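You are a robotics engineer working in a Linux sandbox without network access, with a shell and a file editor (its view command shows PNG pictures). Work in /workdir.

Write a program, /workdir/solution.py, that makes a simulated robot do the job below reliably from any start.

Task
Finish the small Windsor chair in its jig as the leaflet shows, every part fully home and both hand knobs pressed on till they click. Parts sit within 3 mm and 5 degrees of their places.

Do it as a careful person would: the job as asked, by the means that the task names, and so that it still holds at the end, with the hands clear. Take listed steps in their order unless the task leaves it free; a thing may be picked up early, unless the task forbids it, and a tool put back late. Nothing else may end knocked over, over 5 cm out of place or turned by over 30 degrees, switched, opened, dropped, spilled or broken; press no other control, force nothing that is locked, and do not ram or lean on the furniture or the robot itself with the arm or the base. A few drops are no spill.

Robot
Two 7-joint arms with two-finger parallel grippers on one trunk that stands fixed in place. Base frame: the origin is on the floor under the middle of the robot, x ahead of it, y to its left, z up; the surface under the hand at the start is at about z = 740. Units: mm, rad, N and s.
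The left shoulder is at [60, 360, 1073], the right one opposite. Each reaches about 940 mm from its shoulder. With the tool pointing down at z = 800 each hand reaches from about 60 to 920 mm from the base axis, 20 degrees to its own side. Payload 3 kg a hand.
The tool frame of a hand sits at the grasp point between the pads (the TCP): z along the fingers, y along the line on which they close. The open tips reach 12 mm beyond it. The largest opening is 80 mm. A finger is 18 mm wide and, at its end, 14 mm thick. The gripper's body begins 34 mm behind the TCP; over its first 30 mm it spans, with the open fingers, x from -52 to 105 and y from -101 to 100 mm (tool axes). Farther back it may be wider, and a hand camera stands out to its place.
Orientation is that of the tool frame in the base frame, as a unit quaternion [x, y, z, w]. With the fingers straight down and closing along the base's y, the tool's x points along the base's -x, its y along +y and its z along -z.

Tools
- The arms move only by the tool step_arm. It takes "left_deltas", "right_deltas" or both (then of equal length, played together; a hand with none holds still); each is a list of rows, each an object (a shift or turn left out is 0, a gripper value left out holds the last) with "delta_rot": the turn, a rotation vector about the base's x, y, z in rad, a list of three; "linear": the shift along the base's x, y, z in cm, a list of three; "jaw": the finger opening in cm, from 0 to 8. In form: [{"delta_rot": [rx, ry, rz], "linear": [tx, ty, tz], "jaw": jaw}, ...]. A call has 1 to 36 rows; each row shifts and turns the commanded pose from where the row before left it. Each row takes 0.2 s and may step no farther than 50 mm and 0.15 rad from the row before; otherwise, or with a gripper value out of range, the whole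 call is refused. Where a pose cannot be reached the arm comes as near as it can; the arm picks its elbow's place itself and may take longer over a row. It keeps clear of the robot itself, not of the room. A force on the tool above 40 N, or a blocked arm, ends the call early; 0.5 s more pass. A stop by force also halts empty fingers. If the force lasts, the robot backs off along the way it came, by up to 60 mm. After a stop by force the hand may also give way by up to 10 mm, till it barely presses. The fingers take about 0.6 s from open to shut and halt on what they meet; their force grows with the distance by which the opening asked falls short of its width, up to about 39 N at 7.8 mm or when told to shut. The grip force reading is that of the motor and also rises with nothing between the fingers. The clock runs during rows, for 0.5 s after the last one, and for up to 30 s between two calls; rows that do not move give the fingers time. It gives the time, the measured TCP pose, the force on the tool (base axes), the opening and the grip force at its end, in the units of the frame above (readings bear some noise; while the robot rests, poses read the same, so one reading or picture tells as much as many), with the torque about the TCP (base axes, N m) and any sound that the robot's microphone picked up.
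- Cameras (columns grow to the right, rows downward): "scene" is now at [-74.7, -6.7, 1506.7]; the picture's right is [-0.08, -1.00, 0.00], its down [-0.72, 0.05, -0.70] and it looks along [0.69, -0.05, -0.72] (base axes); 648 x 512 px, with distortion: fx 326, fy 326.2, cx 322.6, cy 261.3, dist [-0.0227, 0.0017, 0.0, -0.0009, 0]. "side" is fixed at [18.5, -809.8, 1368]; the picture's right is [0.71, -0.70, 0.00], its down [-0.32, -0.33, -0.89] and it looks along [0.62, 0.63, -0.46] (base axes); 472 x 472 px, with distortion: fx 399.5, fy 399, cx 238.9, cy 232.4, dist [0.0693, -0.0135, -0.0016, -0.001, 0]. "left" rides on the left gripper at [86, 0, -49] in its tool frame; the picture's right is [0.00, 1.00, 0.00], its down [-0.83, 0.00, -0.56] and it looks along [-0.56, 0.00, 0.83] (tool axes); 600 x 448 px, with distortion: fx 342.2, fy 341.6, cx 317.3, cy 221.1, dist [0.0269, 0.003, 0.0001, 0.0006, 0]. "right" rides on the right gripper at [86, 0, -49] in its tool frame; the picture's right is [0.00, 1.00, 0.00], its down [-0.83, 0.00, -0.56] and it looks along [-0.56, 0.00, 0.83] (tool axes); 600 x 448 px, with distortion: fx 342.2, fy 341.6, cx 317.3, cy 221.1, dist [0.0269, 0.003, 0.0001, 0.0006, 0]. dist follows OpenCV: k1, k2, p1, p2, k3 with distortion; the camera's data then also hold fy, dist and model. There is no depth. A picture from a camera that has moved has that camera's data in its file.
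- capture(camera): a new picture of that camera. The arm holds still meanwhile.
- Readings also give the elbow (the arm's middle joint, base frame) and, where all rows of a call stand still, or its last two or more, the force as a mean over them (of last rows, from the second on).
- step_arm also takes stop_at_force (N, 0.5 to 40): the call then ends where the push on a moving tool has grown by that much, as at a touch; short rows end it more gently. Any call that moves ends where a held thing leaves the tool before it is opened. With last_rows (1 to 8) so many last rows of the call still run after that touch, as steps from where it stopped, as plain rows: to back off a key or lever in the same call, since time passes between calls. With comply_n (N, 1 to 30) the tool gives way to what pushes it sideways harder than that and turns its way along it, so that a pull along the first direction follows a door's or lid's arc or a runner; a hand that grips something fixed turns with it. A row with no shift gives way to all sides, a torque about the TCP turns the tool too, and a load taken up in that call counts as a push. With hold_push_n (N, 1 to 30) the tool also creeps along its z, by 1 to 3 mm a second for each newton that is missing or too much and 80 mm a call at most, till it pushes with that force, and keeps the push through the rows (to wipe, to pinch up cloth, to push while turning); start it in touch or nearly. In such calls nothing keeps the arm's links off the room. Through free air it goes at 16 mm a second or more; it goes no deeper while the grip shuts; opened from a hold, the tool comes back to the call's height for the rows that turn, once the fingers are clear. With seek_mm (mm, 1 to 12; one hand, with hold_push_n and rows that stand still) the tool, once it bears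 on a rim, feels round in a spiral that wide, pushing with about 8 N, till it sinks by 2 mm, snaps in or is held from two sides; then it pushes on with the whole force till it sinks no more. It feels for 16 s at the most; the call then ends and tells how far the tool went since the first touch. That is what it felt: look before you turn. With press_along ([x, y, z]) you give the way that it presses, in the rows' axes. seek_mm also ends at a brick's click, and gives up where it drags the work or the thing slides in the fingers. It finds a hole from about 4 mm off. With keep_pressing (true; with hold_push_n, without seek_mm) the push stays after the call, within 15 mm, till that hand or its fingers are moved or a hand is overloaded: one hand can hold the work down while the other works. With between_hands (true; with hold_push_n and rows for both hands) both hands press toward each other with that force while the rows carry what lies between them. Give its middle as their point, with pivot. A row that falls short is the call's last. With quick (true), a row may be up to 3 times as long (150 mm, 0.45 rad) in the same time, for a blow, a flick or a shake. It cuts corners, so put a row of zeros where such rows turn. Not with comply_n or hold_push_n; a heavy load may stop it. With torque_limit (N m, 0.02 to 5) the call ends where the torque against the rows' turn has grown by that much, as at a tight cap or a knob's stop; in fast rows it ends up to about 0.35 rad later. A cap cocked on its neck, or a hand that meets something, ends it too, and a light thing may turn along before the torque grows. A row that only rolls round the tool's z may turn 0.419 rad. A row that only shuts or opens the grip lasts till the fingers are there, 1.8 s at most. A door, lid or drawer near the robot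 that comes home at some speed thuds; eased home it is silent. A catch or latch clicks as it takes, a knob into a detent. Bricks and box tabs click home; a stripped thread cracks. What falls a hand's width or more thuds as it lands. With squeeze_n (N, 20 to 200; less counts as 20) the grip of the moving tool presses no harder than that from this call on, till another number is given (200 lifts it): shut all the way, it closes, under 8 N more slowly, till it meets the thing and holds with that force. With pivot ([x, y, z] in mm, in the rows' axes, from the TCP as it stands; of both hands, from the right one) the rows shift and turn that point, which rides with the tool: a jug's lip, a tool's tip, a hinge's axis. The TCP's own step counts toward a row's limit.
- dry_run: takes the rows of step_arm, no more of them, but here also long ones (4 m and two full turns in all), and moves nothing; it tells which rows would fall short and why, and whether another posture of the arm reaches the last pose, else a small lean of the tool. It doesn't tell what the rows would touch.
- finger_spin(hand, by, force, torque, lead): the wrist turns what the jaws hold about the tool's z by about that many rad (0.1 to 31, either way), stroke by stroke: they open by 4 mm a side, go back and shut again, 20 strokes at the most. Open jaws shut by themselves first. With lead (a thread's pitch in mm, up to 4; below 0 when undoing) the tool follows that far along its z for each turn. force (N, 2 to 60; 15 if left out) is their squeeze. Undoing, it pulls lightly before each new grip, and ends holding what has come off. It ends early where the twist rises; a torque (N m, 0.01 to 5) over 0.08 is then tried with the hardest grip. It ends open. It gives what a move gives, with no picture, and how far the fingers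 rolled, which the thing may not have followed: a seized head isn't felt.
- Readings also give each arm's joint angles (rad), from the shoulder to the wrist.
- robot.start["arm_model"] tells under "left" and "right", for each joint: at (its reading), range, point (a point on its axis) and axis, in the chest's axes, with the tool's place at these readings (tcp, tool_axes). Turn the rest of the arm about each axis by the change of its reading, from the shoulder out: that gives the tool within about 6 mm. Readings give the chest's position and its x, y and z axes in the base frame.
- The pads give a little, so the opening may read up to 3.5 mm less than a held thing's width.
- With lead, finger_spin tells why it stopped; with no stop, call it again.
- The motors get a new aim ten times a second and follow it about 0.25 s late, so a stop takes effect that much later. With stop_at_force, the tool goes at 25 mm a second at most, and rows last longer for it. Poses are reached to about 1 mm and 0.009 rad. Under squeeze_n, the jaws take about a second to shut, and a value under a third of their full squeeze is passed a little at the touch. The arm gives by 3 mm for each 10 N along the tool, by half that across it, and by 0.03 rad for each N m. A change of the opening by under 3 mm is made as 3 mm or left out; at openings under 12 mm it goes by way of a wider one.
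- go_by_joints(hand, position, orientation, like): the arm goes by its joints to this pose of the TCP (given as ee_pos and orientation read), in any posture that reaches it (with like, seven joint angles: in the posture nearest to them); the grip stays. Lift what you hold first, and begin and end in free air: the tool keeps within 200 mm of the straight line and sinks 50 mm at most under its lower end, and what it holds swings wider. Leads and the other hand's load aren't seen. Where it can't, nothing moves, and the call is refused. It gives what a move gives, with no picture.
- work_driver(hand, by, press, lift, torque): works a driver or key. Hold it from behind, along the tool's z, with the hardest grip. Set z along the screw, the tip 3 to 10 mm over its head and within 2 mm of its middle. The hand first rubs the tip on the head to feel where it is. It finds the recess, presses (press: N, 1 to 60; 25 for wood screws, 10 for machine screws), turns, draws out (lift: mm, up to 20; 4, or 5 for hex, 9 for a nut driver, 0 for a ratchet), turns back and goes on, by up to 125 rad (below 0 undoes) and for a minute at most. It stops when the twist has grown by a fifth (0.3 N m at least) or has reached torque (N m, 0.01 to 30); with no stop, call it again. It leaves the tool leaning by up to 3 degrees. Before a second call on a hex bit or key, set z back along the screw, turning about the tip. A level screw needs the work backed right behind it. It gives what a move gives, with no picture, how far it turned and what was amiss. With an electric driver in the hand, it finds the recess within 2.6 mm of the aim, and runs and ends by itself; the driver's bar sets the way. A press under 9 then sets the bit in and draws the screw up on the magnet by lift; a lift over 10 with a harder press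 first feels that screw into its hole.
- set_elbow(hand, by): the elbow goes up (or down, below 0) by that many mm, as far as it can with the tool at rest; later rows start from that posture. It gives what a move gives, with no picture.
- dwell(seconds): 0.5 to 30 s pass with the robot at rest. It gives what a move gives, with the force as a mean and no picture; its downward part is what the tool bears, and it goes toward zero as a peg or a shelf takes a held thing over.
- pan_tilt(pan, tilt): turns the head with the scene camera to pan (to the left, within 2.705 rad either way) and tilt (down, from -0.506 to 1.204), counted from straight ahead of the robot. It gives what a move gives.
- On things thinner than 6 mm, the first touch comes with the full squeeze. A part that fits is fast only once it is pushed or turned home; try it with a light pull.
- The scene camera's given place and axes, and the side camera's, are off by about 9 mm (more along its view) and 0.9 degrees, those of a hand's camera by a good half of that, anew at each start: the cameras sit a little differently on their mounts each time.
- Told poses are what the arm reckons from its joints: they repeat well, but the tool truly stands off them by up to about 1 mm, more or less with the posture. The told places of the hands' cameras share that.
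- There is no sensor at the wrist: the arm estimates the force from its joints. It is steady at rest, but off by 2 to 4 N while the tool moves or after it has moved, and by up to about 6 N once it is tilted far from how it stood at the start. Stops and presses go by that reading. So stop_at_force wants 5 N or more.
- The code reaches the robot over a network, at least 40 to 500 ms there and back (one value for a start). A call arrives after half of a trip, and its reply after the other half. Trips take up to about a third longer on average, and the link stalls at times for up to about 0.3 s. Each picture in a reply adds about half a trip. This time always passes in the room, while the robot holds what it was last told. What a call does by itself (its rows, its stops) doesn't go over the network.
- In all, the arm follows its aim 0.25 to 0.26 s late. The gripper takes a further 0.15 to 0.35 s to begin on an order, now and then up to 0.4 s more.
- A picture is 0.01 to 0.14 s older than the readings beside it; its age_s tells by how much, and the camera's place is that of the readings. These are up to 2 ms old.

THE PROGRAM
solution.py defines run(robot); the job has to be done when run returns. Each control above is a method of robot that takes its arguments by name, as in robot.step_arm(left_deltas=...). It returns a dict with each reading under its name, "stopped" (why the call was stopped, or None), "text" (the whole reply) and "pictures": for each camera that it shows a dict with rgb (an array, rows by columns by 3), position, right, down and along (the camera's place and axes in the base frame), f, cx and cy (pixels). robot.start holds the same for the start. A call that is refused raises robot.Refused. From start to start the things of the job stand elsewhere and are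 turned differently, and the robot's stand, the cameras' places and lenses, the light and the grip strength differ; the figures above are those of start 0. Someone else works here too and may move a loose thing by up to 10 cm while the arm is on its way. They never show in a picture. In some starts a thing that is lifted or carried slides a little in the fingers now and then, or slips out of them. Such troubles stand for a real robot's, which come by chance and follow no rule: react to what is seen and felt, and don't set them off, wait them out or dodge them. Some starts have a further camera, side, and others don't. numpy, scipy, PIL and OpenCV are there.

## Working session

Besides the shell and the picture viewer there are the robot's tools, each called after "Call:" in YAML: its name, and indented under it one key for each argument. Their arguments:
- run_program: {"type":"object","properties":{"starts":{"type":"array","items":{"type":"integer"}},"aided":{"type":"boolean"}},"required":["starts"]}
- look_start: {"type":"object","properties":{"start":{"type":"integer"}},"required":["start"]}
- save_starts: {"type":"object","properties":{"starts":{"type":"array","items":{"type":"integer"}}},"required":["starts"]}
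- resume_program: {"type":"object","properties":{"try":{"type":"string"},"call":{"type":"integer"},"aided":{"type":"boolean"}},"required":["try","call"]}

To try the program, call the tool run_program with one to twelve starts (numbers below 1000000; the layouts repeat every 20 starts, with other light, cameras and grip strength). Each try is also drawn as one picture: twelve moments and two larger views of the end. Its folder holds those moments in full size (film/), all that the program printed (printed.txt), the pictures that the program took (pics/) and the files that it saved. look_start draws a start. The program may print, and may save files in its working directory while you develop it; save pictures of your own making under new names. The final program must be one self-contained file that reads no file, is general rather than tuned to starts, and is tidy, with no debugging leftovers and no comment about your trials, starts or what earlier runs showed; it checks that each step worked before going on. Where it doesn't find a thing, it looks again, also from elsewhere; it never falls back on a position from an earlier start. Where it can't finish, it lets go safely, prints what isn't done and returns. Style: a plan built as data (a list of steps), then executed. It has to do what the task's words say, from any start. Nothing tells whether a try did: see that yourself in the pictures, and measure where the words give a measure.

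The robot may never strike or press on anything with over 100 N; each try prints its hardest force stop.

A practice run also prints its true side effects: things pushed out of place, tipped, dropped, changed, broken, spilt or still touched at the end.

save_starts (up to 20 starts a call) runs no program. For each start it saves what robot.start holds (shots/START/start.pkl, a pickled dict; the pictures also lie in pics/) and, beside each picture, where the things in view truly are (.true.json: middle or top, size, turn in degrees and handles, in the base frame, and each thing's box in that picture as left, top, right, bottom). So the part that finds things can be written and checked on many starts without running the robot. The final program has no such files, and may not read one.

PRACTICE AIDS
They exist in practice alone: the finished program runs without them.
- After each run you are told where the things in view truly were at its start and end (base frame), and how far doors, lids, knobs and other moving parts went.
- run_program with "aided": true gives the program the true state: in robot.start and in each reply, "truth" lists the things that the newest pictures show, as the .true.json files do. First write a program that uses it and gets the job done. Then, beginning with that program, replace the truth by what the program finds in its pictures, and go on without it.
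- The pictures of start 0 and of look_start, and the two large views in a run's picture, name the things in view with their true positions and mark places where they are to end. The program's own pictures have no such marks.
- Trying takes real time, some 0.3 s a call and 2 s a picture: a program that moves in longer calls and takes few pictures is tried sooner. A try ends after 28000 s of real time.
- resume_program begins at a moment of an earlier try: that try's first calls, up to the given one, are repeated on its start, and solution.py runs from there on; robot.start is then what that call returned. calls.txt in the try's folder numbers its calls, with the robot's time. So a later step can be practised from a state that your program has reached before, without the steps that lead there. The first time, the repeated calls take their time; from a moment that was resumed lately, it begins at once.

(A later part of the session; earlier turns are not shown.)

```bash
cd /workdir; cat src/c_vision.py; cat src/z_dbg.py; cat x8.py; cat seg.sh; cat dev.py
```

```text
# ---------------------------------------------------------------- pictures

FAR = 1e6


def hues(rgb):
    """The logarithms of brightness, of red over green and of green over blue."""
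    return np.log(np.maximum(rgb, 1) + 4) @ np.array([[1 / 3, 1, 0], [1 / 3, -1, 1], [1 / 3, 0, -1]])


class View:
    """A picture with its camera. base is the robot's frame; mount corrects the camera's told place."""

    def __init__(self, picture, base=Pose(), mount=Pose()):
        self.rgb = picture["rgb"].astype(np.float32)
        u, _, vt = np.linalg.svd(np.array([picture["right"], picture["down"], picture["along"]], float).T)
        self.told = Pose(picture["position"], u @ vt)
        self.pose = base * self.told * mount
        self.focal = np.array([picture["f"], picture.get("fy", picture["f"])], float)
        self.centre = np.array([picture["cx"], picture["cy"]], float)
        self.dist = np.array(picture.get("dist", np.zeros(5)), float)
        self.depth = np.full(self.rgb.shape[:2], FAR, np.float32)

    def project(self, points, pose=None):
        q = (pose or self.pose).local(points)
        x, y = np.moveaxis(np.clip(q[..., :2] / np.maximum(q[..., 2:], 1e-3), -3, 3), -1, 0)
        r2 = np.minimum(x * x + y * y, 3)
        k1, k2, p1, p2, k3 = self.dist
        gain = 1 + r2 * (k1 + r2 * (k2 + r2 * k3))
        return self.centre + self.focal * np.stack([x * gain + 2 * p1 * x * y + p2 * (r2 + 2 * x * x),
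                                                    y * gain + 2 * p2 * x * y + p1 * (r2 + 2 * y * y)], -1)

    def sample(self, image, pixels, smooth=cv2.INTER_LINEAR):
        pixels = np.asarray(pixels, np.float32)
        return cv2.remap(image, pixels[..., 0], pixels[..., 1], smooth, borderMode=cv2.BORDER_REPLICATE)

    def colours(self, points, inward=0):
        """The hues at these points, or so many pixels aside from them."""
        return hues(self.sample(self.rgb, (self.project(points) + inward)[None])[0])

    def shows(self, points):
        """Which points lie in the picture with nothing known in front of them."""
        pixels, depth = self.project(points), self.pose.local(points)[..., 2]
        height, width = self.depth.shape
        inside = ((pixels > 3) & (pixels < (width - 4, height - 4))).all(-1) & (depth > 20)
        u, v = np.moveaxis(np.where(inside[..., None], pixels, 0).round().astype(int), -1, 0)
        return inside & (depth < self.depth[v, u])

    def behind(self, things, rim=2, ahead=0.0):
        """This view without what lies behind the given (shape, pose) pairs, or up to so far ahead of them."""
        faces = np.concatenate([pose(s.contour(pose.local(self.pose.p))[1])
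                                for shape, pose in things for s in shape.solids] + [np.zeros((0, 4, 3))])
        corners = self.pose.local(faces)
        order = [k for k in np.argsort(-corners[..., 2].mean(1)) if corners[k, :, 2].min() > 5]
        index = np.full(self.depth.shape, -1, np.int32)
        for k, face in zip(order, self.project(faces[order]).round().astype(np.int32)):
            cv2.fillConvexPoly(index, face, int(k))
        v, u = np.nonzero(index >= 0)
        rays = (np.c_[u, v] - self.centre) / self.focal
        rays = np.c_[rays / (1 + self.dist[0] * (rays ** 2).sum(1, keepdims=True)), np.ones(len(u))]
        normals, k = np.cross(corners[:, 2] - corners[:, 0], corners[:, 3] - corners[:, 1]), index[v, u]
        reach = (normals * corners[:, 0]).sum(1)[k] / np.minimum((normals[k] * rays).sum(1), -1e-9)
        depth = np.full_like(self.depth, FAR)
        depth[v, u] = np.clip(reach, corners[..., 2].min(1)[k], corners[..., 2].max(1)[k]) - ahead
        view = copy.copy(self)
        view.depth = np.minimum(self.depth, cv2.erode(depth, np.ones((2 * rim + 1,) * 2, np.uint8)))
        return view

    def less(self, backdrop):
        """What has changed since an earlier picture from the same place."""
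        gain = np.median((self.rgb + 1) / (backdrop.rgb + 1), axis=(0, 1))
        view = copy.copy(self)
        view.rgb = 50 * np.tanh(np.abs(self.rgb - gain * backdrop.rgb) / 40)
        return view

    def outline(self, shape, pose, spacing=2.0):
        """Points on the thing's silhouette (in its own frame) and the outward directions there (in the picture)."""
        contours = [s.contour(pose.local(self.pose.p)) for s in shape.solids]
        edges, faces = (np.concatenate(c) for c in zip(*contours))
        ends = self.project(pose(edges))
        along = ends[:, 1] - ends[:, 0]
        reached = np.r_[0, np.cumsum(np.linalg.norm(along, axis=1))]
        marks = np.interp(np.arange(spacing / 2, reached[-1], max(spacing, reached[-1] / 600)),
                          reached, np.arange(len(reached)))
        index, share = marks.astype(int), (marks % 1)[:, None]
        points = edges[index, 0] * (1 - share) + edges[index, 1] * share
        normals = unit(along[index]) @ np.array([[0, 1], [-1, 0]])
        pixels = self.project(pose(points))
        keep = self.shows(pose(points))
        if keep.any():
            corner = pixels[keep].min(0) - 4
            mask = np.zeros((3 * (pixels[keep].max(0) + 4 - corner)).astype(int)[::-1], np.uint8)
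            for face in (3 * (self.project(pose(faces)) - corner)).round().astype(np.int32):
                cv2.fillConvexPoly(mask, face, 1)
            u, v = (3 * (pixels[keep] + 1.2 * normals[keep] - corner)).round().astype(int).T
            keep[keep] = mask[v, u] == 0
        return points[keep], normals[keep]

    def edges(self, shape, pose, reach):
        """Seeks the thing's edge across its silhouette: points, directions, pixels found and their weights."""
        points, normals = self.outline(shape, pose)
        if len(points) == 0:
            return points, normals, normals, np.zeros(0)
        pixels = self.project(pose(points))
        steps = np.arange(-reach - 2, reach + 2.01, 0.25)
        across = pixels[:, None] + steps[:, None] * normals[:, None]
        aside = normals[:, None] @ np.array([[0, 0.8], [-0.8, 0]])
        colours = sum(self.sample(self.rgb, across + k * aside, cv2.INTER_CUBIC) for k in (-1, 0, 1)) / 3
        fall = -4 * ndimage.gaussian_filter1d(colours, 2.5, axis=1, order=1, mode="nearest")
        strength = np.linalg.norm(fall, axis=2) if reach < 1.6 or shape.tint is None else fall @ unit(shape.tint)
        peaks = (strength >= np.roll(strength, 1, 1)) & (strength > np.roll(strength, -1, 1))
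        score = np.where(peaks & (np.abs(steps) <= reach), strength, 0) * np.exp(-0.5 * (steps / reach) ** 2)
        rows, best = np.arange(len(points)), score.argmax(1)
        weight = np.where(score[rows, best] > 0, np.clip((strength[rows, best] - 1.5) / 5, 0, 1), 0)
        # The lens blurs light, not pixel values, so the edge lies where the light falls off fastest.
        steepness = np.linalg.norm(fall * np.abs(colours) ** 1.2, axis=2)
        best = np.clip(np.where(np.abs(steps - steps[best, None]) < 0.8, steepness, -1).argmax(1), 1, len(steps) - 2)
        a, b, c = (steepness[rows, best + k] for k in (-1, 0, 1))
        offset = steps[best] + 0.125 * np.clip((c - a) / np.maximum(2 * b - a - c, 1e-6), -1, 1)
        return points, normals, pixels + offset[:, None] * normals, weight


FLAT = (30, 30, 0.01, 1e-5, 1e-5, 0.5)
FREE = (30, 30, 30, 0.5, 0.5, 0.5)


def misfit(view, pose, edges):
    points, normals, found, weight = edges
    return ((view.project(pose(points)) - found) * normals).sum(1) * np.sqrt(weight)


def fit(shape, pose, views, freedom=FLAT, reach=6.0, frame=None):
    """Moves a shape onto its edges in the views. Gives its pose and the share of its silhouette that is confirmed.

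    freedom says how far it may be off: mm along, then rad about, the axes of the frame."""
    frame = frame or Pose(pose.p)
    inside, d = frame.inverse() * pose, np.zeros(6)

    def moved(q):
        return frame * Pose().nudged(q * freedom) * inside

    for r in [r for r in (reach, reach * 0.7, reach * 0.45) if r > 2] + [2, 2, 1.5, 1.2]:
        found = [(v, v.edges(shape, moved(d), r)) for v in views]
        if sum(e[3].sum() for _, e in found) < 5:
            return pose, 0.0

        def errors(q):
            at = moved(q)
            return np.concatenate([misfit(v, at, e) for v, e in found])

        jacobian = np.stack([errors(d + 1e-4 * k) for k in np.eye(6)], 1) / 1e-4 - errors(d)[:, None] / 1e-4
        for _ in range(4):
            e0 = errors(d)
            weighted = jacobian.T / (1 + (e0 / (0.25 * r)) ** 2) / r ** 2
            d = d - np.linalg.solve(weighted @ jacobian + np.eye(6), weighted @ e0 + d)
    return moved(d), support(shape, moved(d), views)


def likeliest(shape, guesses, views):
    """Of (penalty, pose) guesses that differ little from the first, the pose whose silhouette lies best on edges."""
    penalties, poses = zip(*guesses)
    scores = -len(views) * np.array(penalties, float)
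    for view in views:
        points, normals = view.outline(shape, poses[0])
        if len(points) > 5:
            blur = max(0.8, 0.6 * view.focal[0] / np.linalg.norm(poses[0](points) - view.pose.p, axis=1).mean())
            pixels = view.project(np.array([pose(points) for pose in poses]))
            fall = sum(normals[:, k, None] * view.sample(ndimage.gaussian_filter(view.rgb, (blur, blur, 0), order), pixels)
                       for k, order in enumerate([(0, 1, 0), (1, 0, 0)]))
            strength = blur * np.linalg.norm(fall, axis=2)
            scores += (strength / (strength + 5)).sum(1) / max(len(points), 30)
    return poses[scores.argmax()]


def support(shape, pose, views):
    """The share of a thing's silhouette that lies on edges in the views."""
    hits = []
    for view in views:
        points, normals, found, weight = view.edges(shape, pose, 1.5)
        hits.append(weight * (np.abs(((view.project(pose(points)) - found) * normals).sum(1)) < 0.9))
    hits = np.concatenate(hits)
    return float(hits.sum() / max(len(hits), 15))


def exposure(shape, pose, views):
    """How much of a thing's silhouette the views show between them, in whole silhouettes."""
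    total = 0
    for view in views:
        free = copy.copy(view)
        free.centre, free.depth = view.centre + 500, np.broadcast_to(FAR, np.add(view.depth.shape, 1000))
        total += len(view.outline(shape, pose)[0]) / max(len(free.outline(shape, pose)[0]), 15)
    return total


def likeness(kind, pose, views):
    """How well, from 0 to 1, the inside of a part's silhouette has the colour of its wood, which pales in bright light."""
    off = [np.full((1, 3), 9.0)]
    for view in views:
        points, normals = view.outline(kind.shape, pose)
        if len(points):
            inset = max(2.5, 3 * view.focal[0] / np.linalg.norm(pose.p - view.pose.p))
            seen = view.colours(pose(points), -inset * normals) - view.seat_hues
            off.append(seen + np.maximum(seen[:, :1], 0) * (0, 0.2, 0.2) - kind.wood.hues)
    return min(1.0, 2.2 * np.exp(-0.5 * ((np.concatenate(off) / kind.wood.spread) ** 2).sum(1)).mean())


def search(stencil, views, area, yaws, cell=2.5, count=1, earlier=()):
    """Where a thing's level outlines best match the views: a list of (score, pose), the best first.

    stencil holds (polygon, tint) pairs, area is (x from, x to, y from, y to); what the earlier views show doesn't count."""
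    xs, ys = np.arange(area[0], area[1], cell), np.arange(area[2], area[3], cell)
    layers = {}
    for polygon, tint in stencil:
        closed = np.vstack([polygon, polygon[:1]]) if len(polygon) > 2 else np.asarray(polygon, float)
        reached = np.r_[0, np.cumsum(np.linalg.norm(np.diff(closed, axis=0), axis=1))]
        marks = np.interp(np.linspace(0, reached[-1], int(reached[-1] / 1.5) + 1, endpoint=False),
                          reached, np.arange(len(reached)))
        index = marks.astype(int)
        along = closed[index + 1] - closed[index]
        layers.setdefault((round(float(closed[0, 2]), 1), tint), []).append(
            np.hstack([closed[index] + along * (marks % 1)[:, None], np.cross(unit(along), Z)]))
    layers = {key: np.concatenate(value) for key, value in layers.items()}
    radius = int(max(np.linalg.norm(v[:, :2], axis=1).max() for v in layers.values()) / cell) + 2
    size = [cv2.getOptimalDFTSize(len(a) + 2 * radius) for a in (ys, xs)]
    grid = np.stack(np.meshgrid(area[0] + cell * (np.arange(size[1]) - radius),
                                area[2] + cell * (np.arange(size[0]) - radius)), -1)
    fields = {key: fft.rfft2(new_slopes(views, earlier, grid, *key)) for key in layers}
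    total = sum(len(v) for v in layers.values())
    best, best_yaw = np.full((len(ys), len(xs)), -1.0), np.zeros((len(ys), len(xs)))
    for yaw in yaws:
        spectrum = 0
        for key, marks in layers.items():
            column, row, _ = (np.round(marks[:, :3] @ about(Z, yaw).T / cell).astype(int) + radius).T
            kernel = np.zeros((2, *size), np.float32)
            for k, weights in enumerate((marks[:, 3:] @ about(Z, yaw).T).T[:2]):
                np.add.at(kernel[k], (row, column), weights / total)
            spectrum = spectrum + (fields[key] * np.conj(fft.rfft2(kernel))).sum(0)
        score = fft.irfft2(spectrum, size)[:len(ys), :len(xs)]
        best_yaw[score > best] = yaw
        best = np.maximum(best, score)
    found = []
    for _ in range(count):
        row, column = np.unravel_index(best.argmax(), best.shape)
        found.append((float(best[row, column]), level(xs[column], ys[row], 0, best_yaw[row, column])))
        best[np.hypot(xs - xs[column], ys[:, None] - ys[row]) < 15] = -1
    return found


def slopes(views, grid, height, tint):
    """The direction in which a tint falls off over a level grid, and its full slope, as means of the views that show each place."""
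    points = np.dstack([grid, np.full(grid.shape[:2], height)])
    total, seen = np.zeros((2, 2, *grid.shape[:2])), 0
    for view in views:
        pixels = view.project(points)
        image = cv2.GaussianBlur(np.sqrt(view.rgb) @ np.float32(unit(tint)), (0, 0), 0.7)
        flat = cv2.GaussianBlur(view.sample(image, pixels), (0, 0), 0.7)
        fall = -np.array(np.gradient(flat)[::-1])
        shown = view.shows(points)
        total += shown * np.array([fall / (np.hypot(*fall) + 0.12), fall])
        seen = seen + shown
    return np.float32(total / np.maximum(seen, np.clip(len(views), 1, 1.5)))


def new_slopes(views, earlier, *where):
    """The direction in which a tint falls off, faded out where the earlier views show much the same slope."""
    (direction, now), (_, before) = slopes(views, *where), slopes(earlier, *where)
    return direction * np.clip(1 - 1.5 * (now * before).sum(0) / ((now ** 2).sum(0) + 1e-3), 0, 1)


import pickle, time, os
np.set_printoptions(suppress=True, linewidth=200, precision=2)
DBG = dict(calls=0, t=0.0, pics=0, log=None, quiet=False)
def ps(p): return '%s yaw %.1f lean %s' % (np.round(p.p, 1), p.yaw, np.round(np.degrees(p.R[:2, 2]), 1))
def note(*a):
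    line = '[%d %.0fs cpu%.0f] ' % (DBG['calls'], DBG['t'], time.process_time()) + ' '.join(('%.2f' % x) if isinstance(x, float) else str(x) for x in a)
    if DBG['log'] == 'print': print(line); return
    with open('log.txt', 'a') as f: f.write(line.replace('np.float64', '') + '\n')
def counted(h, control, r):
    DBG['calls'] += 1; DBG['t'] = r.get('t', DBG['t'])
    if control == 'capture': return
    if control in ('dry_run', 'set_elbow'): return
    extra = [l for l in r['text'].split('\n') if l.strip() and not l.startswith(('t:', 'left_', 'right_', 'chest', 'head', 'left joints', 'right joints', 'truth'))]
    if extra or r.get('stopped'): note('  !', h.side, control, h.pose.p, 'F', h.force, 'open', h.opening, str(extra).replace('the force on the tool changed by as much as was asked; the commanded pose now lies on the row\'s line, as far along as the tool got','FORCE')[:330])
def short(h, path, r):
    if 'fall short' not in r['text']: return
    import re
    k = int(re.search(r'row (\d+)', r['text']).group(1)); o = DBG['shop'].other(h)
    room = Room(h, [(o.shape, o.pose)] + o.posture.balls)
    note('  dry', h.side, r['text'][r['text'].index('('):][:70], 'of', len(path) - 1, 'gap', round(room.gap(path[k], h.opening)), round(room.gap(path[k - 1], h.opening)), 'strain', float(h.strain(path[k])), path[k].p, h.reading('joint angles'))
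def st(h, tag=''): note(tag, h.side, h.pose.p, 'F', h.force, 'T', h.reading('wrist_torque'), 'open', h.opening)
def pk(p): return (p.p, p.R)
def keep(v, h, tag=''):
    d = dict(v.__dict__, rgb=cv2.imencode('.png', v.rgb.astype(np.uint8))[1], pose=pk(v.pose), told=pk(v.told), depth=cv2.imencode('.png', np.minimum(v.depth, 65000).astype(np.uint16))[1], hand=pk(h.pose), opening=h.opening, side=h.side)
    v.tag = 'p%03d' % DBG['calls']
    pickle.dump(d, open(v.tag + '.pkl', 'wb')); return v
def case(what, thing, hand, expected, views, backdrop, pose):
    pickle.dump(dict(what=what, kind=sname(thing), tool=pk(hand.pose), expected=pk(expected), pose=pk(pose), backdrop=backdrop.tag if len(views) > 2 else None,
                     views=[(v.tag, pk(v.pose), cv2.imencode('.png', np.minimum(v.depth, 65000).astype(np.uint16))[1]) for v in views[:2]]), open('case%03d.pkl' % DBG['calls'], 'wb'))
def truth(h, name):
    return [(np.round(h.base(t['centre']), 1).tolist(), t['yaw'], t['tilt']) for t in h.readings.get('truth', []) if name in t['name']]
SHAPES = dict(SEAT=SEAT, JIG=JIG, RACK=RACK, BLOCK=BLOCK, REST=REST, LEAFLET=LEAFLET, OTHER_KIT=OTHER_KIT, UNEXPLORED=UNEXPLORED)
KINDS = dict(WEDGE=WEDGE, LONG=LONG, SHORT=SHORT, POST=POST, RAIL=RAIL, KNOB=KNOB, CREST=CREST)
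SHAPES.update({k: v.shape for k, v in KINDS.items()})
def sname(t): return [k for k, v in SHAPES.items() if v.solids is t.shape.solids][0]
def save_state(shop, tag=None):
    s = dict(calls=DBG['calls'], tag=tag, readings={k: v for k, v in shop.hands[0].readings.items() if k not in ('pictures', 'arm_model')}, hands=[(pk(h.base), pk(h.mount)) for h in shop.hands],
             things=[(sname(t), pk(t.pose), shop.things.index(t.holder) if t.holder in shop.things else None, t.home) for t in shop.things], measured=[t.measured for t in shop.things], flags=[(t.lost, t.fallen, t.upturned) for t in shop.things], top=shop.top and shop.top.points[np.unique(shop.top.convex_hull)], worker=[getattr(shop, 'worker', None) is h for h in shop.hands])
    pickle.dump(s, open('state%03d.pkl' % DBG['calls'], 'wb')); note('STATE', tag)
def load_state(shop, f):
    s = pickle.load(open(f, 'rb')); DBG['calls'] = s['calls']
    rd = shop.hands[0].readings; rd.setdefault('arm_model', pickle.load(open('/workdir/shots/0/start.pkl', 'rb'))['arm_model'])
    for k, v in s['readings'].items(): rd.setdefault(k, v)
    for h, (b, m) in zip(shop.hands, s['hands']): h.base, h.mount = Pose(*b), Pose(*m)
    shop.things = [Thing(SHAPES[n], Pose(*p), KINDS.get(n), home=home) for n, p, _, home in s['things']]
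    for t, (_, _, k, _) in zip(shop.things, s['things']): t.holder = None if k is None else shop.things[k]
    for t in shop.things:
        if t.holder: t.slot = min([sl for k, sl in IN_RACK + IN_BLOCK if k is t.kind], key=lambda sl: np.linalg.norm((t.holder.pose * sl).p - t.pose.p))
    for t, m in zip(shop.things, s.get('measured', [])): t.measured = m
    for t, m in zip(shop.things, s.get('flags', [])): t.lost, t.fallen, t.upturned = m
    shop.top = Delaunay(s['top']) if s.get('top') is not None else Delaunay(np.concatenate([p(sh.points)[::5, :2] for sh, p in shop.standing()]))
    import glob
    z = [g for g in sorted(glob.glob(os.path.dirname(f) + '/state*.pkl')) if pickle.load(open(g, 'rb'))['tag'] == 0]
    if z:
        c = pickle.load(open(z[0], 'rb'))['calls']; P = [g for g in sorted(glob.glob(os.path.dirname(f) + '/p???.pkl')) if int(g[-7:-4]) <= c]
        G = np.array(list(product((-20, 0, 20, 60), (-20, 0, 20), [0])))
        for h, p in zip(shop.hands, (P[:9], P[13:22])): h.seat_hues = DBG[h.side] = np.median(np.concatenate([lv(g).colours(G) for g in p]), 0)
    d = os.path.dirname(f); z = [g for g in sorted(glob.glob(d + '/state*.pkl')) if pickle.load(open(g, 'rb'))['tag'] == 0]
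    if z and getattr(shop, 'want_earlier', True):
        s0 = pickle.load(open(z[0], 'rb')); P = [g for g in sorted(glob.glob(d + '/p???.pkl')) if int(g[-7:-4]) <= s0['calls']]
        shop.earlier = [lv(g).behind([(SHAPES[n], Pose(*p)) for n, p, _, _ in s0['things']], ahead=-4).behind([(SHAPES[n], Pose(*p)) for n, p, _, _ in s0['things'] if n in KINDS]) for g in P[9:13] + P[22:]]
    for h, w in zip(shop.hands, s.get('worker', [0, 1])):
        if w: shop.worker = h
    return s
def lv(f):
    d=pickle.load(open(f,'rb')); v=View.__new__(View); v.__dict__.update(d); v.rgb=(cv2.imdecode(v.rgb,-1) if v.rgb.ndim<3 else v.rgb).astype(np.float32); v.pose=Pose(*d['pose']); v.told=Pose(*d['told'])
    if getattr(v,'seat_hues',None) is None: v.seat_hues=DBG.get(v.side)
    if 'hidden' in d: v.depth=np.where(d['hidden']>0,50,FAR).astype(np.float32)
    else: v.depth=cv2.imdecode(v.depth,-1).astype(np.float32); v.hand=Pose(*v.hand)
    return v
import traceback
_play=Hand.play; DROP=dict(on=False,rng=None,left=0)
def play(self,rows,**o):
    if self.load and DROP['on'] and not o and len(rows)>2:
        k=DROP['left']; DROP['left']-=len(rows)
        if k<len(rows)-1:
            DROP['on']=False; rows=[dict(r) for r in rows[:k+3]]; rows[k]['jaw']=(self.opening+12)/10
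            self.call('step_arm',**{self.side+'_deltas':rows+[{'jaw':0}]}); note('DROPPED',self.load.thing.kind.name,self.pose.p)
            return _play(self,[{}])
    return _play(self,rows,**o)
Hand.play=play
def doom(robot):
    if DROP['rng'] is None: DROP['rng']=np.random.default_rng(int(abs(robot.start['pictures']['scene']['rgb'].astype(int).sum())))
    DROP['on']=True; DROP['left']=int(DROP['rng'].integers(1,22))

def run(robot):
    shop=DBG['shop']=Joiner(robot)
    shop.survey(); save_state(shop,0); doom(robot); DROP['on']=False; rng=DROP['rng']
    doomed={int(rng.integers(a,b)) for a,b in [(0,4),(4,9),(9,13),(13,15),(15,16),(16,18),(18,19)]}
    for k,step in enumerate(PLAN):
        if not shop.loose(step.kind): continue
        if k in doomed: doom(robot)
        try:
            shop.do(step); save_state(shop,k+1)
            if k in doomed: print('OK','(no drop)'*DROP['on'])
            DROP['on']=False
        except Exception as e:
            print('FAIL',step.name,e); note('TROUBLE',traceback.format_exc()[-500:]); save_state(shop,99)
            DROP['on']=False; shop.withdraw()
            shop.things=[t for t in shop.things if not (t.lost and not t.home)]
            for t in shop.things:
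                if t.fallen and not t.home: t.kind=None
            if step.kind is RAIL: break
    shop.withdraw()
#!/bin/bash
# seg.sh run from to : log lines between two call numbers
awk -v a=$2 -v b=$3 '{n=substr($1,2)+0} /^\[/ && n>=a && n<=b' runs/$1/log.txt | grep -v "\['stops so far[^']*'\]" | sed "s/, 'stops so far[^']*'//" | grep -v "anchor\|STATE\|  elbow\|  dry\|lifted\|unwound\|fits" | sed 's/ cpu[0-9]*//; s/ T \[[^]]*\]//; s/  */ /g' | cut -c1-${4:-170}
import pickle,glob,sys,time,os
_src=''.join(open(f).read() for f in sorted(glob.glob('/workdir/src/[a-z]_*.py')))
open('/tmp/all_src.py','w').write(_src)
exec(compile(_src,'/tmp/all_src.py','exec'))
np.set_printoptions(suppress=True,linewidth=200,precision=2)
def ld(f):
    r=pickle.load(open(f,'rb')); return list(r['pictures'].values())[0] if 'pictures' in r else r
DBG['log']='print'
def ps_(p): return '%s yaw %.2f z-axis %s'%(np.round(p.p,2),p.yaw,np.round(np.degrees(p.R[:2,2]),2))
def overlay(v,items,s=4,pad=15):
    px=[v.project(p(sh.points)) for sh,p in items]; px=np.concatenate(px); H,W=v.rgb.shape[:2]
    a=np.clip(px.min(0)-pad,0,[W-9,H-9]).astype(int); b=np.clip(px.max(0)+pad,a+8,[W,H]).astype(int)
    im=cv2.resize(np.clip(v.rgb[a[1]:b[1],a[0]:b[0],::-1],0,255).astype(np.uint8),None,fx=s,fy=s,interpolation=cv2.INTER_CUBIC)
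    for sh,p in items:
        P,n,f,w=v.edges(sh,p,1.5)
        for q,ww,g in zip(v.project(p(P)),w,f):
            cv2.circle(im,tuple(np.round(((q-a+.5)*s-.5)*8).astype(int).tolist()),8,(0,255,0) if ww>.5 and np.linalg.norm(q-g)<.9 else (0,0,255),-1,cv2.LINE_AA,3)
    return im[::-1,::-1]
def sheet(ims,out,width=1600):
    rows=[[]]
    for i in ims:
        i=i[:,:width]
        if rows[-1] and sum(j.shape[1] for j in rows[-1])+i.shape[1]>width: rows.append([])
        rows[-1].append(i)
    R=[]
    for r in rows:
        h=max(i.shape[0] for i in r); x=np.hstack([np.pad(i,((0,h-i.shape[0]),(0,0),(0,0))) for i in r]); R.append(x)
    w=max(x.shape[1] for x in R)
    cv2.imwrite(out,np.vstack([np.pad(x,((0,0),(0,w-x.shape[1]),(0,0))) for x in R]))
def ortho(v,z,area,res):
    P=np.stack(np.broadcast_arrays(np.arange(area[1],area[0],-res)[:,None],np.arange(area[3],area[2],-res)[None],z),-1)
    uv=v.project(P); return (v.sample(v.rgb,uv)*v.shows(P)[...,None]).astype(np.uint8)[:,:,::-1].copy()

class FakeRobot:
    start={}
def shop_at(f):
    sh=Workshop(FakeRobot()); load_state(sh,f); return sh
def rgb(v): return v.rgb.astype(np.uint8)[::-1,::-1,::-1]
def cost(shape,pose,views):
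    e=[]
    for v in views:
        E=v.edges(shape,pose,1.5); r=((v.project(pose(E[0]))-E[2])*E[1]).sum(1); e.append(np.minimum(r*r,1)*E[3]+(1-E[3]))
    return np.concatenate(e).mean()
def tune(make,p0,pose,views,step,freedom=FLAT):
    p=np.array(p0,float)
    for it in range(3):
        for k in range(len(p)):
            c=[]
            for d in (-2,-1,0,1,2):
                q=p.copy(); q[k]+=d*step[k]/(1+it); sh=make(*q); po,_=fit(sh,pose,views,freedom,reach=3); c.append((cost(sh,po,views),d,q,po))
            _,_,p,pose=min(c,key=lambda c:c[:2])
    return p,round(float(cost(make(*p),pose,views)),2),ps(pose)
import re
def events(run,pat):
    """(dir, step name, call, line) of log lines"""
    for f in sorted(glob.glob(f'runs/{run}/log.txt')):
        name=None
        for l in open(f):
            m=re.search(r'== (.*?) (left|right) ',l)
            if m: name=m.group(1)
            if re.search(pat,l) and l[0]=='[': yield os.path.dirname(f),name,int(l[1:].split()[0]),l
HOMES={s.name:s for s in PLAN}
def upright(v,at,w,z0,z1,res=0.1):
    d=unit((at-v.pose.p)*(1,1,0)); r=np.cross(d,Z)
    P=at+np.arange(-w,w,res)[None,:,None]*r+np.arange(z1,z0,-res)[:,None,None]*Z
    return v.sample(v.rgb,v.project(P),cv2.INTER_CUBIC).clip(0,255).astype(np.uint8)[:,:,::-1].copy()
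def cases(run,what,kinds):
    for f in sorted(glob.glob(f'runs/{run}/case*.pkl')):
        c=pickle.load(open(f,'rb'))
        if c['what']!=what or c['kind'] not in kinds: continue
        d=os.path.dirname(f); vs=[]
        for tag,po,dep in c['views']:
            v=lv(f'{d}/{tag}.pkl'); v.pose=Pose(*po); v.depth=cv2.imdecode(dep,-1).astype(np.float32); vs.append(v)
        if c['backdrop']: vs.append(vs[1].less(lv(f"{d}/{c['backdrop']}.pkl")))
        yield f[5:].replace('_start',':').replace('case','').replace('.pkl',''),KINDS[c['kind']],Pose(*c['tool']),Pose(*c['expected']),Pose(*c['pose']),vs
```

```bash
cd /workdir; cat src/d_arm.py; cat src/e_cal.py; cat final_run.py final.py
```

```text
# ---------------------------------------------------------------- hands

CAMERA = Pose((86, 0, -49), np.array([[0, 1, 0], [-0.8264, 0, -0.5631], [-0.5631, 0, 0.8264]]).T)
BODY = np.array([[(-21, 21), (-102, 102), (-66, -34)], [(-32, 32), (-104, 104), (-112, -66)],
                 [(-53, -20), (-17, 17), (-82, -42)], [(76, 109), (-15, 15), (-82, -47)],
                 [(20, 80), (-8, 8), (-97, -62)], [(-45, 45), (-26, 26), (-295, -105)],
                 [(-36, 36), (-36, 36), (-295, -105)], [(-26, 26), (-45, 45), (-295, -105)],
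                 [(-28, 28), (0, 92), (-148, -108)]], float)
UPPER_ARM, FOREARM, WRIST_OFFSET, HAND_LENGTH, ELBOW_KINK = 326.6, 392.8, 88.0, 207.0, 0.2116
# Balls round the forearm, as (back from the wrist, toward its flat side, radius).
FOREARM_BALLS = np.array([(0, 0, 60), (0, 75, 56), (95, 75, 50), (180, 45, 56), (265, 10, 64), (370, 0, 85)], float)


@cache
def ball(radius):
    return Shape([lathe(list(radius * heading(np.arange(-60.0, 61, 30))[:, 1::-1]), sides=10)], spacing=25)


def hand_boxes(opening):
    """The hand as blocks in its tool frame: two finger tips, two finger roots, then the body."""
    w = opening / 2
    return np.concatenate([[[(-9, 9), (w, w + 14), (-12, 12)], [(-9, 9), (-w - 14, -w), (-12, 12)],
                            [(-10, 10), (w + 6, w + 26), (-34, -12)], [(-10, 10), (-w - 26, -w - 6), (-34, -12)]], BODY])


@cache
def hand_shape(opening):
    return Shape([box(*b) for b in hand_boxes(opening)], spacing=14)


def aimed(target, azimuth, elevation, distance, aside=0.0, ahead=0.0):
    """The tool pose from which the hand's camera looks down at a target."""
    R = hand_axes(azimuth, 55.7 - elevation)
    eye = np.asarray(target, float) - R @ CAMERA.R @ (aside, ahead, distance)
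    return Pose(eye - R @ CAMERA.p, R)


MOVED = "isn't where it was"


class Hopeless(Exception):
    """The job can't be finished."""


class Trouble(Exception):
    """Something didn't go as planned; it is worth another try."""


class Blocked(Trouble):
    """A hand can't get to where it should."""


class Bumped(Trouble):
    """A hand has met something on its way."""


class Lost(Trouble):
    """A part isn't where it was thought to be."""

    def __init__(self, thing, how=MOVED):
        super().__init__(f"the {thing.kind.name} {how}")
        thing.lost, thing.measured = True, False


class Fallen(Lost):
    """A part is lost and may lie any way up."""

    def __init__(self, thing, how):
        super().__init__(thing, how)
        thing.fallen = True


@dataclass
class Load:
    """What a hand holds: the thing, its pose in the tool's frame and its width between the fingers."""
    thing: object
    pose: Pose
    width: float


@dataclass
class Posture:
    """How an arm stands: its wrist and elbow, the direction of its forearm and that of the forearm's flat side."""
    wrist: np.ndarray
    elbow: np.ndarray
    forearm: np.ndarray
    flat: np.ndarray

    @property
    def centres(self):
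        return self.wrist + FOREARM_BALLS[:, :2] @ np.array([-self.forearm, self.flat])

    @property
    def balls(self):
        return [(ball(radius), Pose(centre)) for centre, radius in zip(self.centres, FOREARM_BALLS[:, 2])]


class Hand:
    """One arm with its gripper and camera. All poses are in the seat's frame, in which the robot stands at base."""

    def __init__(self, robot, side, readings):
        self.robot, self.side, self.readings = robot, side, readings
        self.sign = 1 if side == "left" else -1
        self.base, self.mount, self.seat_hues = Pose(), Pose(), None
        self.rest = Pose((450, 450 * self.sign, 1150), hand_axes(0))
        self.load = None
        self.failures = []
        self.clicked = False

    def reading(self, name):
        return np.array(self.readings[f"{self.side}_{name}"], float)

    @property
    def model(self):
        return self.readings["arm_model"][self.side]

    @property
    def pose(self):
        return self.base * Pose(self.reading("ee_pos"), Rotation.from_quat(self.reading("orientation")).as_matrix())

    @property
    def opening(self):
        return float(self.reading("opening"))

    @property
    def force(self):
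        return self.base.R @ self.reading("contact_force")

    @property
    def shoulder(self):
        return self.base((60, 360 * self.sign, 1073))

    @property
    def shape(self):
        return hand_shape(round(self.opening))

    @property
    def bulk(self):
        """The hand, its forearm and its load, as (shape, pose) pairs."""
        carried = [(self.load.thing.shape, self.pose * self.load.pose)] if self.load else []
        return [(self.shape, self.pose)] + self.posture.balls + carried

    def azimuth(self, pose):
        """The hand's heading, counted so that the wrist's end stops don't lie between any two of them."""
        middle = bearing(pose.p - self.shoulder) - 45 * self.sign
        return middle + wrap(bearing(pose.R[:, 1]) - 90 - middle)

    @property
    def posture(self):
        """How the arm stands now, from its joint readings."""
        model = self.model
        link, points, axes = self.base * Pose(self.readings["chest position"]), [], []
        for point, axis, angle in zip(model["point"], model["axis"], self.reading("joint angles") - model["at"]):
            points.append(link(point))
            axes.append(link.R @ axis)
            R = turn(angle * np.array(axis))
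            link = link * Pose(point - R @ point, R)
        return Posture(points[5], points[3], -self.sign * axes[4], -self.sign * axes[5])

    def posture_at(self, pose):
        """How the arm would stand in this pose with its elbow up."""
        z, shoulder = pose.R[:, 2], self.shoulder
        flange = pose.p - HAND_LENGTH * z
        out = unit((flange - shoulder) * (1, 1, 0))
        across = unit(out - z * (out @ z))
        for _ in range(4):
            line = flange - WRIST_OFFSET * across - shoulder
            length = min(max(np.linalg.norm(line), 150), UPPER_ARM + FOREARM - 0.5)
            ahead = line / np.linalg.norm(line)
            down = unit(ahead * ahead[2] - Z)
            bend = np.arccos((length ** 2 + FOREARM ** 2 - UPPER_ARM ** 2) / (2 * length * FOREARM))
            forearm = np.cos(bend + ELBOW_KINK) * ahead + np.sin(bend + ELBOW_KINK) * down
            across = unit(forearm - z * (forearm @ z) + 0.3 * across)
        wrist = flange - WRIST_OFFSET * across
        elbow = wrist - FOREARM * (np.cos(bend) * ahead + np.sin(bend) * down)
        return Posture(wrist, elbow, forearm, self.sign * np.cross(z, across))

    def strain(self, pose):
        """How near the arm is to its limits in this pose: 0 is at ease, over 1 out of reach."""
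        posture = self.posture_at(pose)
        line = posture.wrist - self.shoulder
        length, twist = np.linalg.norm(line), self.sign * (self.azimuth(pose) - bearing(pose.p - self.shoulder))
        sideways = unit((-line[1], line[0], 0))
        raised, rolled_over = np.cross(pose.R[:, 2], posture.forearm) @ sideways, self.sign * posture.flat @ sideways
        straight = 1 - angle_between(pose.R[:, 2], posture.forearm) / 25
        return max(0, (length - 650) / 55, (350 - length) / 80, (twist - 75) / 32, (-165 - twist) / 32,
                   (raised + 0.1) / 0.6, 0.98 * rolled_over, straight * (1 + rolled_over), (330 - self.base.local(pose.p)[0]) / 110)

    def failures_near(self, pose):
        """How often the hand has lately failed in a pose much like this one."""
        return sum(pose.near(other, 80) for other in self.failures)

    def between(self, here, there, pace=45.0):
        """Evenly spaced poses that lead from here to there."""
        a, b = self.azimuth(here), self.azimuth(there)
        first = about(Z, -a) @ here.R
        rest = Rotation.from_matrix(about(Z, -b) @ there.R @ first.T).as_rotvec()
        angle = np.hypot(np.radians(b - a), np.linalg.norm(rest)) + min(np.radians(abs(b - a)), abs(rest[2]))
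        n = int(max(np.linalg.norm(there.p - here.p) / pace, angle / (0.003 * min(pace, 45)))) + 1
        return [Pose(here.p + s * (there.p - here.p), about(Z, a + s * (b - a)) @ turn(s * rest) @ first)
                for s in np.arange(1, n + 1) / n]

    def through(self, poses, pace=45.0):
        path = [self.pose]
        for there in poses:
            if not path[-1].near(there, 0.05):
                path += self.between(path[-1], there, pace)
        return path

    def row(self, step):
        return {"linear": list(step[:3] @ self.base.R / 10), "delta_rot": list(step[3:] @ self.base.R)}

    def call(self, control, **arguments):
        try:
            reply = getattr(self.robot, control)(**arguments)
        except self.robot.Refused as refusal:
            raise Trouble(f"the robot refused {control}: {refusal}") from refusal
        self.readings.update(reply)
        self.clicked |= any(sound in str(reply.get("heard")) for sound in ("snap", "click"))
        counted(self, control, reply)  #D
        return reply

    def play(self, rows, **options):
        for first in range(0, len(rows), 36):
            reply = self.call("step_arm", **{f"{self.side}_deltas": rows[first:first + 36]}, **options)
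            if self.load and self.opening < 0.4 * self.load.width:
                thing = self.load.thing
                thing.pose, self.load = self.pose * self.load.pose, None
                raise Fallen(thing, "slipped out of the fingers")
            if reply["stopped"]:
                break
        return reply

    def reaches(self, *poses):
        """Asks the robot whether the hand can go through these poses."""
        path = self.through(poses)
        path = path[:-1:len(path) // 35 + 1] + path[-1:]
        rows = [self.row(a.to(b)) for a, b in zip(path, path[1:])]
        if not rows:
            return True
        reply = self.call("dry_run", **{f"{self.side}_deltas": rows})
        short(self, path, reply)  #D
        return "fall short" not in reply["text"]

    def go(self, *poses, pace=45.0, jaw=None):
        """Moves through the poses at pace mm a row and makes sure that the hand has arrived."""
        path = self.through(poses, pace)
        if len(path) == 1 and jaw is None:
            return
        rows = [self.row(a.to(b)) for a, b in zip(path, path[1:])] + [self.row(np.zeros(6))]
        if jaw is not None:
            rows[0]["jaw"] = jaw / 10
        reply = self.play(rows)
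        off = self.pose.to(path[-1])
        if reply["stopped"]:
            raise Bumped(f"the {self.side} hand was {reply['stopped']}")
        if np.linalg.norm(off[:3]) > 8 or np.linalg.norm(off[3:]) > 0.08:
            raise Blocked(f"the {self.side} hand didn't arrive")

    def follow(self, way, jaw=None):
        """Goes along a way, putting the elbow right before and after its last stretch."""
        pace = 35 if self.load else 45
        self.go(*way[:-1], pace=pace, jaw=jaw)
        self.raise_elbow()
        if not way[-1].near(way[-2], 0.05):
            self.go(way[-1], pace=pace)
            self.raise_elbow()

    def raise_elbow(self):
        """Brings the elbow back up if it has swung aside."""
        for _ in range(2):
            posture = self.posture
            aside = (posture.elbow - self.shoulder) @ unit(np.cross(Z, posture.wrist - self.shoulder))
            if abs(aside) > 45:
                self.call("set_elbow", hand=self.side, by=300)
                note("  elbow", self.side, aside, self.reading("joint angles"), self.posture.wrist - self.posture_at(self.pose).wrist)  #D

    @property
    def winding(self):
        """How far the upper arm or the forearm has turned about itself."""
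        joints = np.abs(self.reading("joint angles"))
        return max(joints[2], joints[4] - 0.9)

    def climb(self, height):
        """Goes straight up; a wrist that is bent backward gets room by a turn of the fingers toward the forearm's line."""
        for _ in range(int((height - self.pose.p[2]) / 25)):
            ease = np.cross(self.pose.R[:, 2], self.posture.forearm) * (self.reading("joint angles")[5] < -0.3)
            self.play([self.row(np.r_[25 * Z, 0.25 * ease])])
            note("  climb", self.pose.p, self.reading("joint angles"))  #D

    def unwind(self):
        """Goes to the place of rest by the joints, so that the arm is straight again; this needs free air."""
        try:
            self.call("go_by_joints", hand=self.side, position=list(self.rest.p), like=self.model["at"],
                      orientation=list(Rotation.from_matrix(self.rest.R).as_quat()))
        except Trouble as e:  #R         except Trouble:
            note("  unwind refused", e)  #D
            self.go(self.base * self.rest)
        note("  unwound", self.side, self.reading("joint angles"))  #D

    def straight(self, by, pace):
        n = int(np.linalg.norm(by) / pace) + 1
        return [self.row(np.r_[by, 0, 0, 0] / n)] * n

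    def shift(self, by, pace=45.0, **options):
        """Shifts the hand without turning it."""
        return self.play(self.straight(by, pace), **options)

    def feel(self, by, slowly=25.0):
        """Shifts the hand till it meets something, slowly over the last mm; tells whether it did."""
        last = unit(by) * min(slowly, np.linalg.norm(by))
        return bool(self.play(self.straight(by - last, 45) + self.straight(last, 2), stop_at_force=8)["stopped"])

    def settle(self, target, point=(0, 0, 0), within=0.35):
        """Shifts the hand till a point that rides with it is at the target."""
        for _ in range(3):
            off = target - self.pose(point)
            if np.linalg.norm(off * (1, 1, 0.4)) < within:
                break
            self.shift(off)

    def grip(self, opening, **options):
        return self.play([{"jaw": opening / 10}], **options)

    def release(self, opening):
        """Opens the fingers and draws them back."""
        self.load = None
        self.grip(opening)
        self.shift(-60 * self.pose.R[:, 2], 15)

    def look(self):
        view = View(self.call("capture", camera=self.side)["pictures"][self.side], self.base, self.mount)
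        view.hand, view.seat_hues = self.pose, self.seat_hues
        return view.behind([(Shape(self.shape.solids[:4]), self.pose)], 5)


def calibrate(views):
    """From several pictures of the four leg ends: how the camera sits on its mount, and where the robot stands."""
    scale = np.array([5, 5, 10, 0.01, 0.01, 0.01, 20, 20, 20, 0.001, 0.001, 0.1])
    found = []
    for view in views:
        _, guess = search(DISCS.stencil(2, 0), [view], (-45, 45, -45, 45), np.arange(-10, 11, 2), 1.5)[0]
        seat, _ = fit(DISCS, guess, [view], (10, 10, 15, 0.02, 0.02, 0.05), 8)
        seat, share = fit(DISCS, seat, [view], FREE, 3)
        if share > 0.6:
            found.append((view, view.project(seat(LEG_ENDS))))
    if len(found) < 5:
        raise Trouble("the leg ends on the seat can't be made out")
    guess = found[0][0].told * found[0][0].pose.inverse()

    def solution(q):
        return Pose().nudged(q[:6] * scale[:6]), guess.nudged(q[6:] * scale[6:])

    def errors(q):
        mount, seat = solution(q)
        return np.concatenate([(v.project(seat(LEG_ENDS), v.told * mount) - seen).ravel() / 0.5
                               for v, seen in found] + [q])
    solved = least_squares(errors, np.zeros(12), loss="soft_l1")
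    if np.median(np.abs(solved.fun)) > 1.5:
        raise Trouble("the pictures of the seat don't agree")
    mount, seat = solution(solved.x)
    return mount, seat.inverse()


def run(robot):
    joiner, left = Joiner(robot), list(PLAN)
    try:
        joiner.survey()
        while left:
            joiner.do(left[0])
            left.pop(0)
    except Exception as reason:
        print(f"Stopped: {reason}")
    joiner.withdraw()
    print("Not done: " + ", ".join(step.name for step in left) if left else "The chair is finished.")
import glob,re
out=[]
for l in (''.join(open(f).read() for f in sorted(glob.glob('/workdir/src/[a-y]_*.py')))+open('/workdir/final_run.py').read()).split('\n'):
    if l.endswith('#D'): continue
    if '#R ' in l: l=l[l.index('#R ')+3:]
    out.append(l.rstrip())
s='\n'.join(out); open('/workdir/solution.py','w').write(s); compile(s,'solution.py','exec')
print(len(out),'lines; longest',max(map(len,out)))
import ast,collections
T=ast.parse(s); use=collections.Counter(re.findall(r'[A-Za-z_]\w*',s))
print('once:',[n for n in {getattr(n,'name',None) or getattr(n,'id',None) for n in ast.walk(T) if isinstance(n,(ast.FunctionDef,ast.ClassDef,ast.alias)) or isinstance(n,ast.Name) and isinstance(n.ctx,ast.Store)} if use[n]==1])
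print('dbg:',[w for w in ('note','st','ps','keep','case','counted','short','DBG','pickle','save_state') if re.search(r'\b'+w+r'\(',s)])
```

```bash
cd /workdir; for s in 282 286; do echo "== $s"; grep -n "DROPPED\|RETRY\|TROUBLE\|STATE [0-9]" runs/033_start$s/log.txt | sed 's/ cpu[0-9]*//' | cut -c1-130 | awk '{k=$0; sub(/^[^]]*\]/,"",k); if(k==p){c++}else{if(c)print "   x" c; c=0; print}; p=k}' | head -70; done
```

```text
== 282
16:[85 90s] STATE 0
33:[118 146s] STATE 1
46:[143 181s] STATE 2
61:[173 223s] STATE 3
66:[188 243s] DROPPED wedge [-123.14  198.33   58.45]
67:[189 244s] RETRY wedge 4 of 4 the wedge slipped out of the fingers
84:[234 348s] RETRY wedge 4 of 4 the wedge isn't where it was
   x1
208:[481 883s] TROUBLE 1)
222:[481 883s] STATE 99
238:[499 941s] RETRY long spindle 1 of 5 the long spindle slipped out of the fingers
287:[569 1072s] RETRY long spindle 1 of 5 the long spindle isn't where it was
   x12
765:[1310 2532s] TROUBLE Traceback (most recent call last):
773:[1310 2532s] STATE 99
804:[1341 2583s] STATE 6
833:[1368 2623s] STATE 7
859:[1392 2659s] STATE 8
870:[1404 2681s] DROPPED short spindle [  6.15 331.73 -26.55]
872:[1405 2682s] RETRY short spindle 1 of 4 the short spindle slipped out of the fingers
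915:[1446 2754s] STATE 10
948:[1477 2802s] STATE 11
978:[1504 2849s] STATE 12
1007:[1531 2894s] STATE 13
1038:[1559 2936s] STATE 14
1050:[1572 2956s] DROPPED arm post [-42.84 299.27  68.25]
1052:[1573 2957s] RETRY arm post 2 of 2 the arm post slipped out of the fingers
1088:[1613 3015s] STATE 15
1108:[1638 3053s] DROPPED arm rail [  59.42 -211.59  192.08]
1110:[1639 3054s] RETRY arm rail the arm rail slipped out of the fingers
1140:[1680 3126s] RETRY arm rail the arm rail can't be got between the fingers
1192:[1740 3236s] STATE 16
1209:[1761 3265s] DROPPED hand knob [ -96.94 -335.41  -21.99]
1211:[1762 3266s] RETRY hand knob 1 of 2 the hand knob slipped out of the fingers
1262:[1820 3358s] STATE 17
1290:[1849 3399s] STATE 18
1316:[1881 3448s] DROPPED crest rail [ -78.34 -137.54   79.48]
1318:[1882 3449s] RETRY crest rail the crest rail slipped out of the fingers
1376:[1951 3555s] RETRY crest rail the crest rail isn't in its place
1424:[2042 3700s] TROUBLE ~~~~~~^^^^^^
1438:[2042 3700s] STATE 99
== 286
18:[87 102s] STATE 0
30:[112 157s] DROPPED wedge [-15.33  44.03  58.76]
31:[113 158s] RETRY wedge 1 of 4 the wedge slipped out of the fingers
   x1
225:[492 1013s] RETRY wedge 1 of 4 the wedge isn't where it was
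290:[572 1190s] TROUBLE Traceback (most recent call last):
298:[572 1190s] STATE 99
332:[608 1253s] STATE 2
365:[642 1313s] STATE 3
396:[672 1358s] STATE 4
441:[711 1424s] STATE 5
472:[743 1483s] STATE 6
507:[777 1541s] STATE 7
543:[812 1599s] STATE 8
568:[835 1637s] STATE 9
606:[873 1706s] STATE 10
655:[918 1782s] STATE 11
686:[948 1836s] STATE 12
703:[967 1867s] DROPPED short spindle [ 60.27 266.07  65.74]
705:[968 1868s] RETRY short spindle 4 of 4 the short spindle slipped out of the fingers
744:[1009 1930s] STATE 13
761:[1028 1966s] DROPPED arm post [-14.71 120.22 100.38]
763:[1029 1967s] RETRY arm post 1 of 2 the arm post slipped out of the fingers
842:[1124 2193s] STATE 14
848:[1131 2202s] RETRY arm post 2 of 2 the arm post isn't where it was
887:[1173 2267s] STATE 15
905:[1196 2307s] DROPPED arm rail [  16.59 -300.46  194.43]
907:[1197 2308s] RETRY arm rail the arm rail slipped out of the fingers
   x1
992:[1300 2505s] STATE 16
1010:[1322 2535s] DROPPED hand knob [-167.12  -67.8   -80.85]
1012:[1323 2536s] RETRY hand knob 1 of 2 the hand knob slipped out of the fingers
1059:[1377 2630s] STATE 17
1090:[1409 2679s] STATE 18
1108:[1431 2714s] DROPPED crest rail [ -49.88 -142.86  186.3 ]
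1110:[1432 2715s] RETRY crest rail the crest rail slipped out of the fingers
1164:[1492 2823s] STATE 19
```

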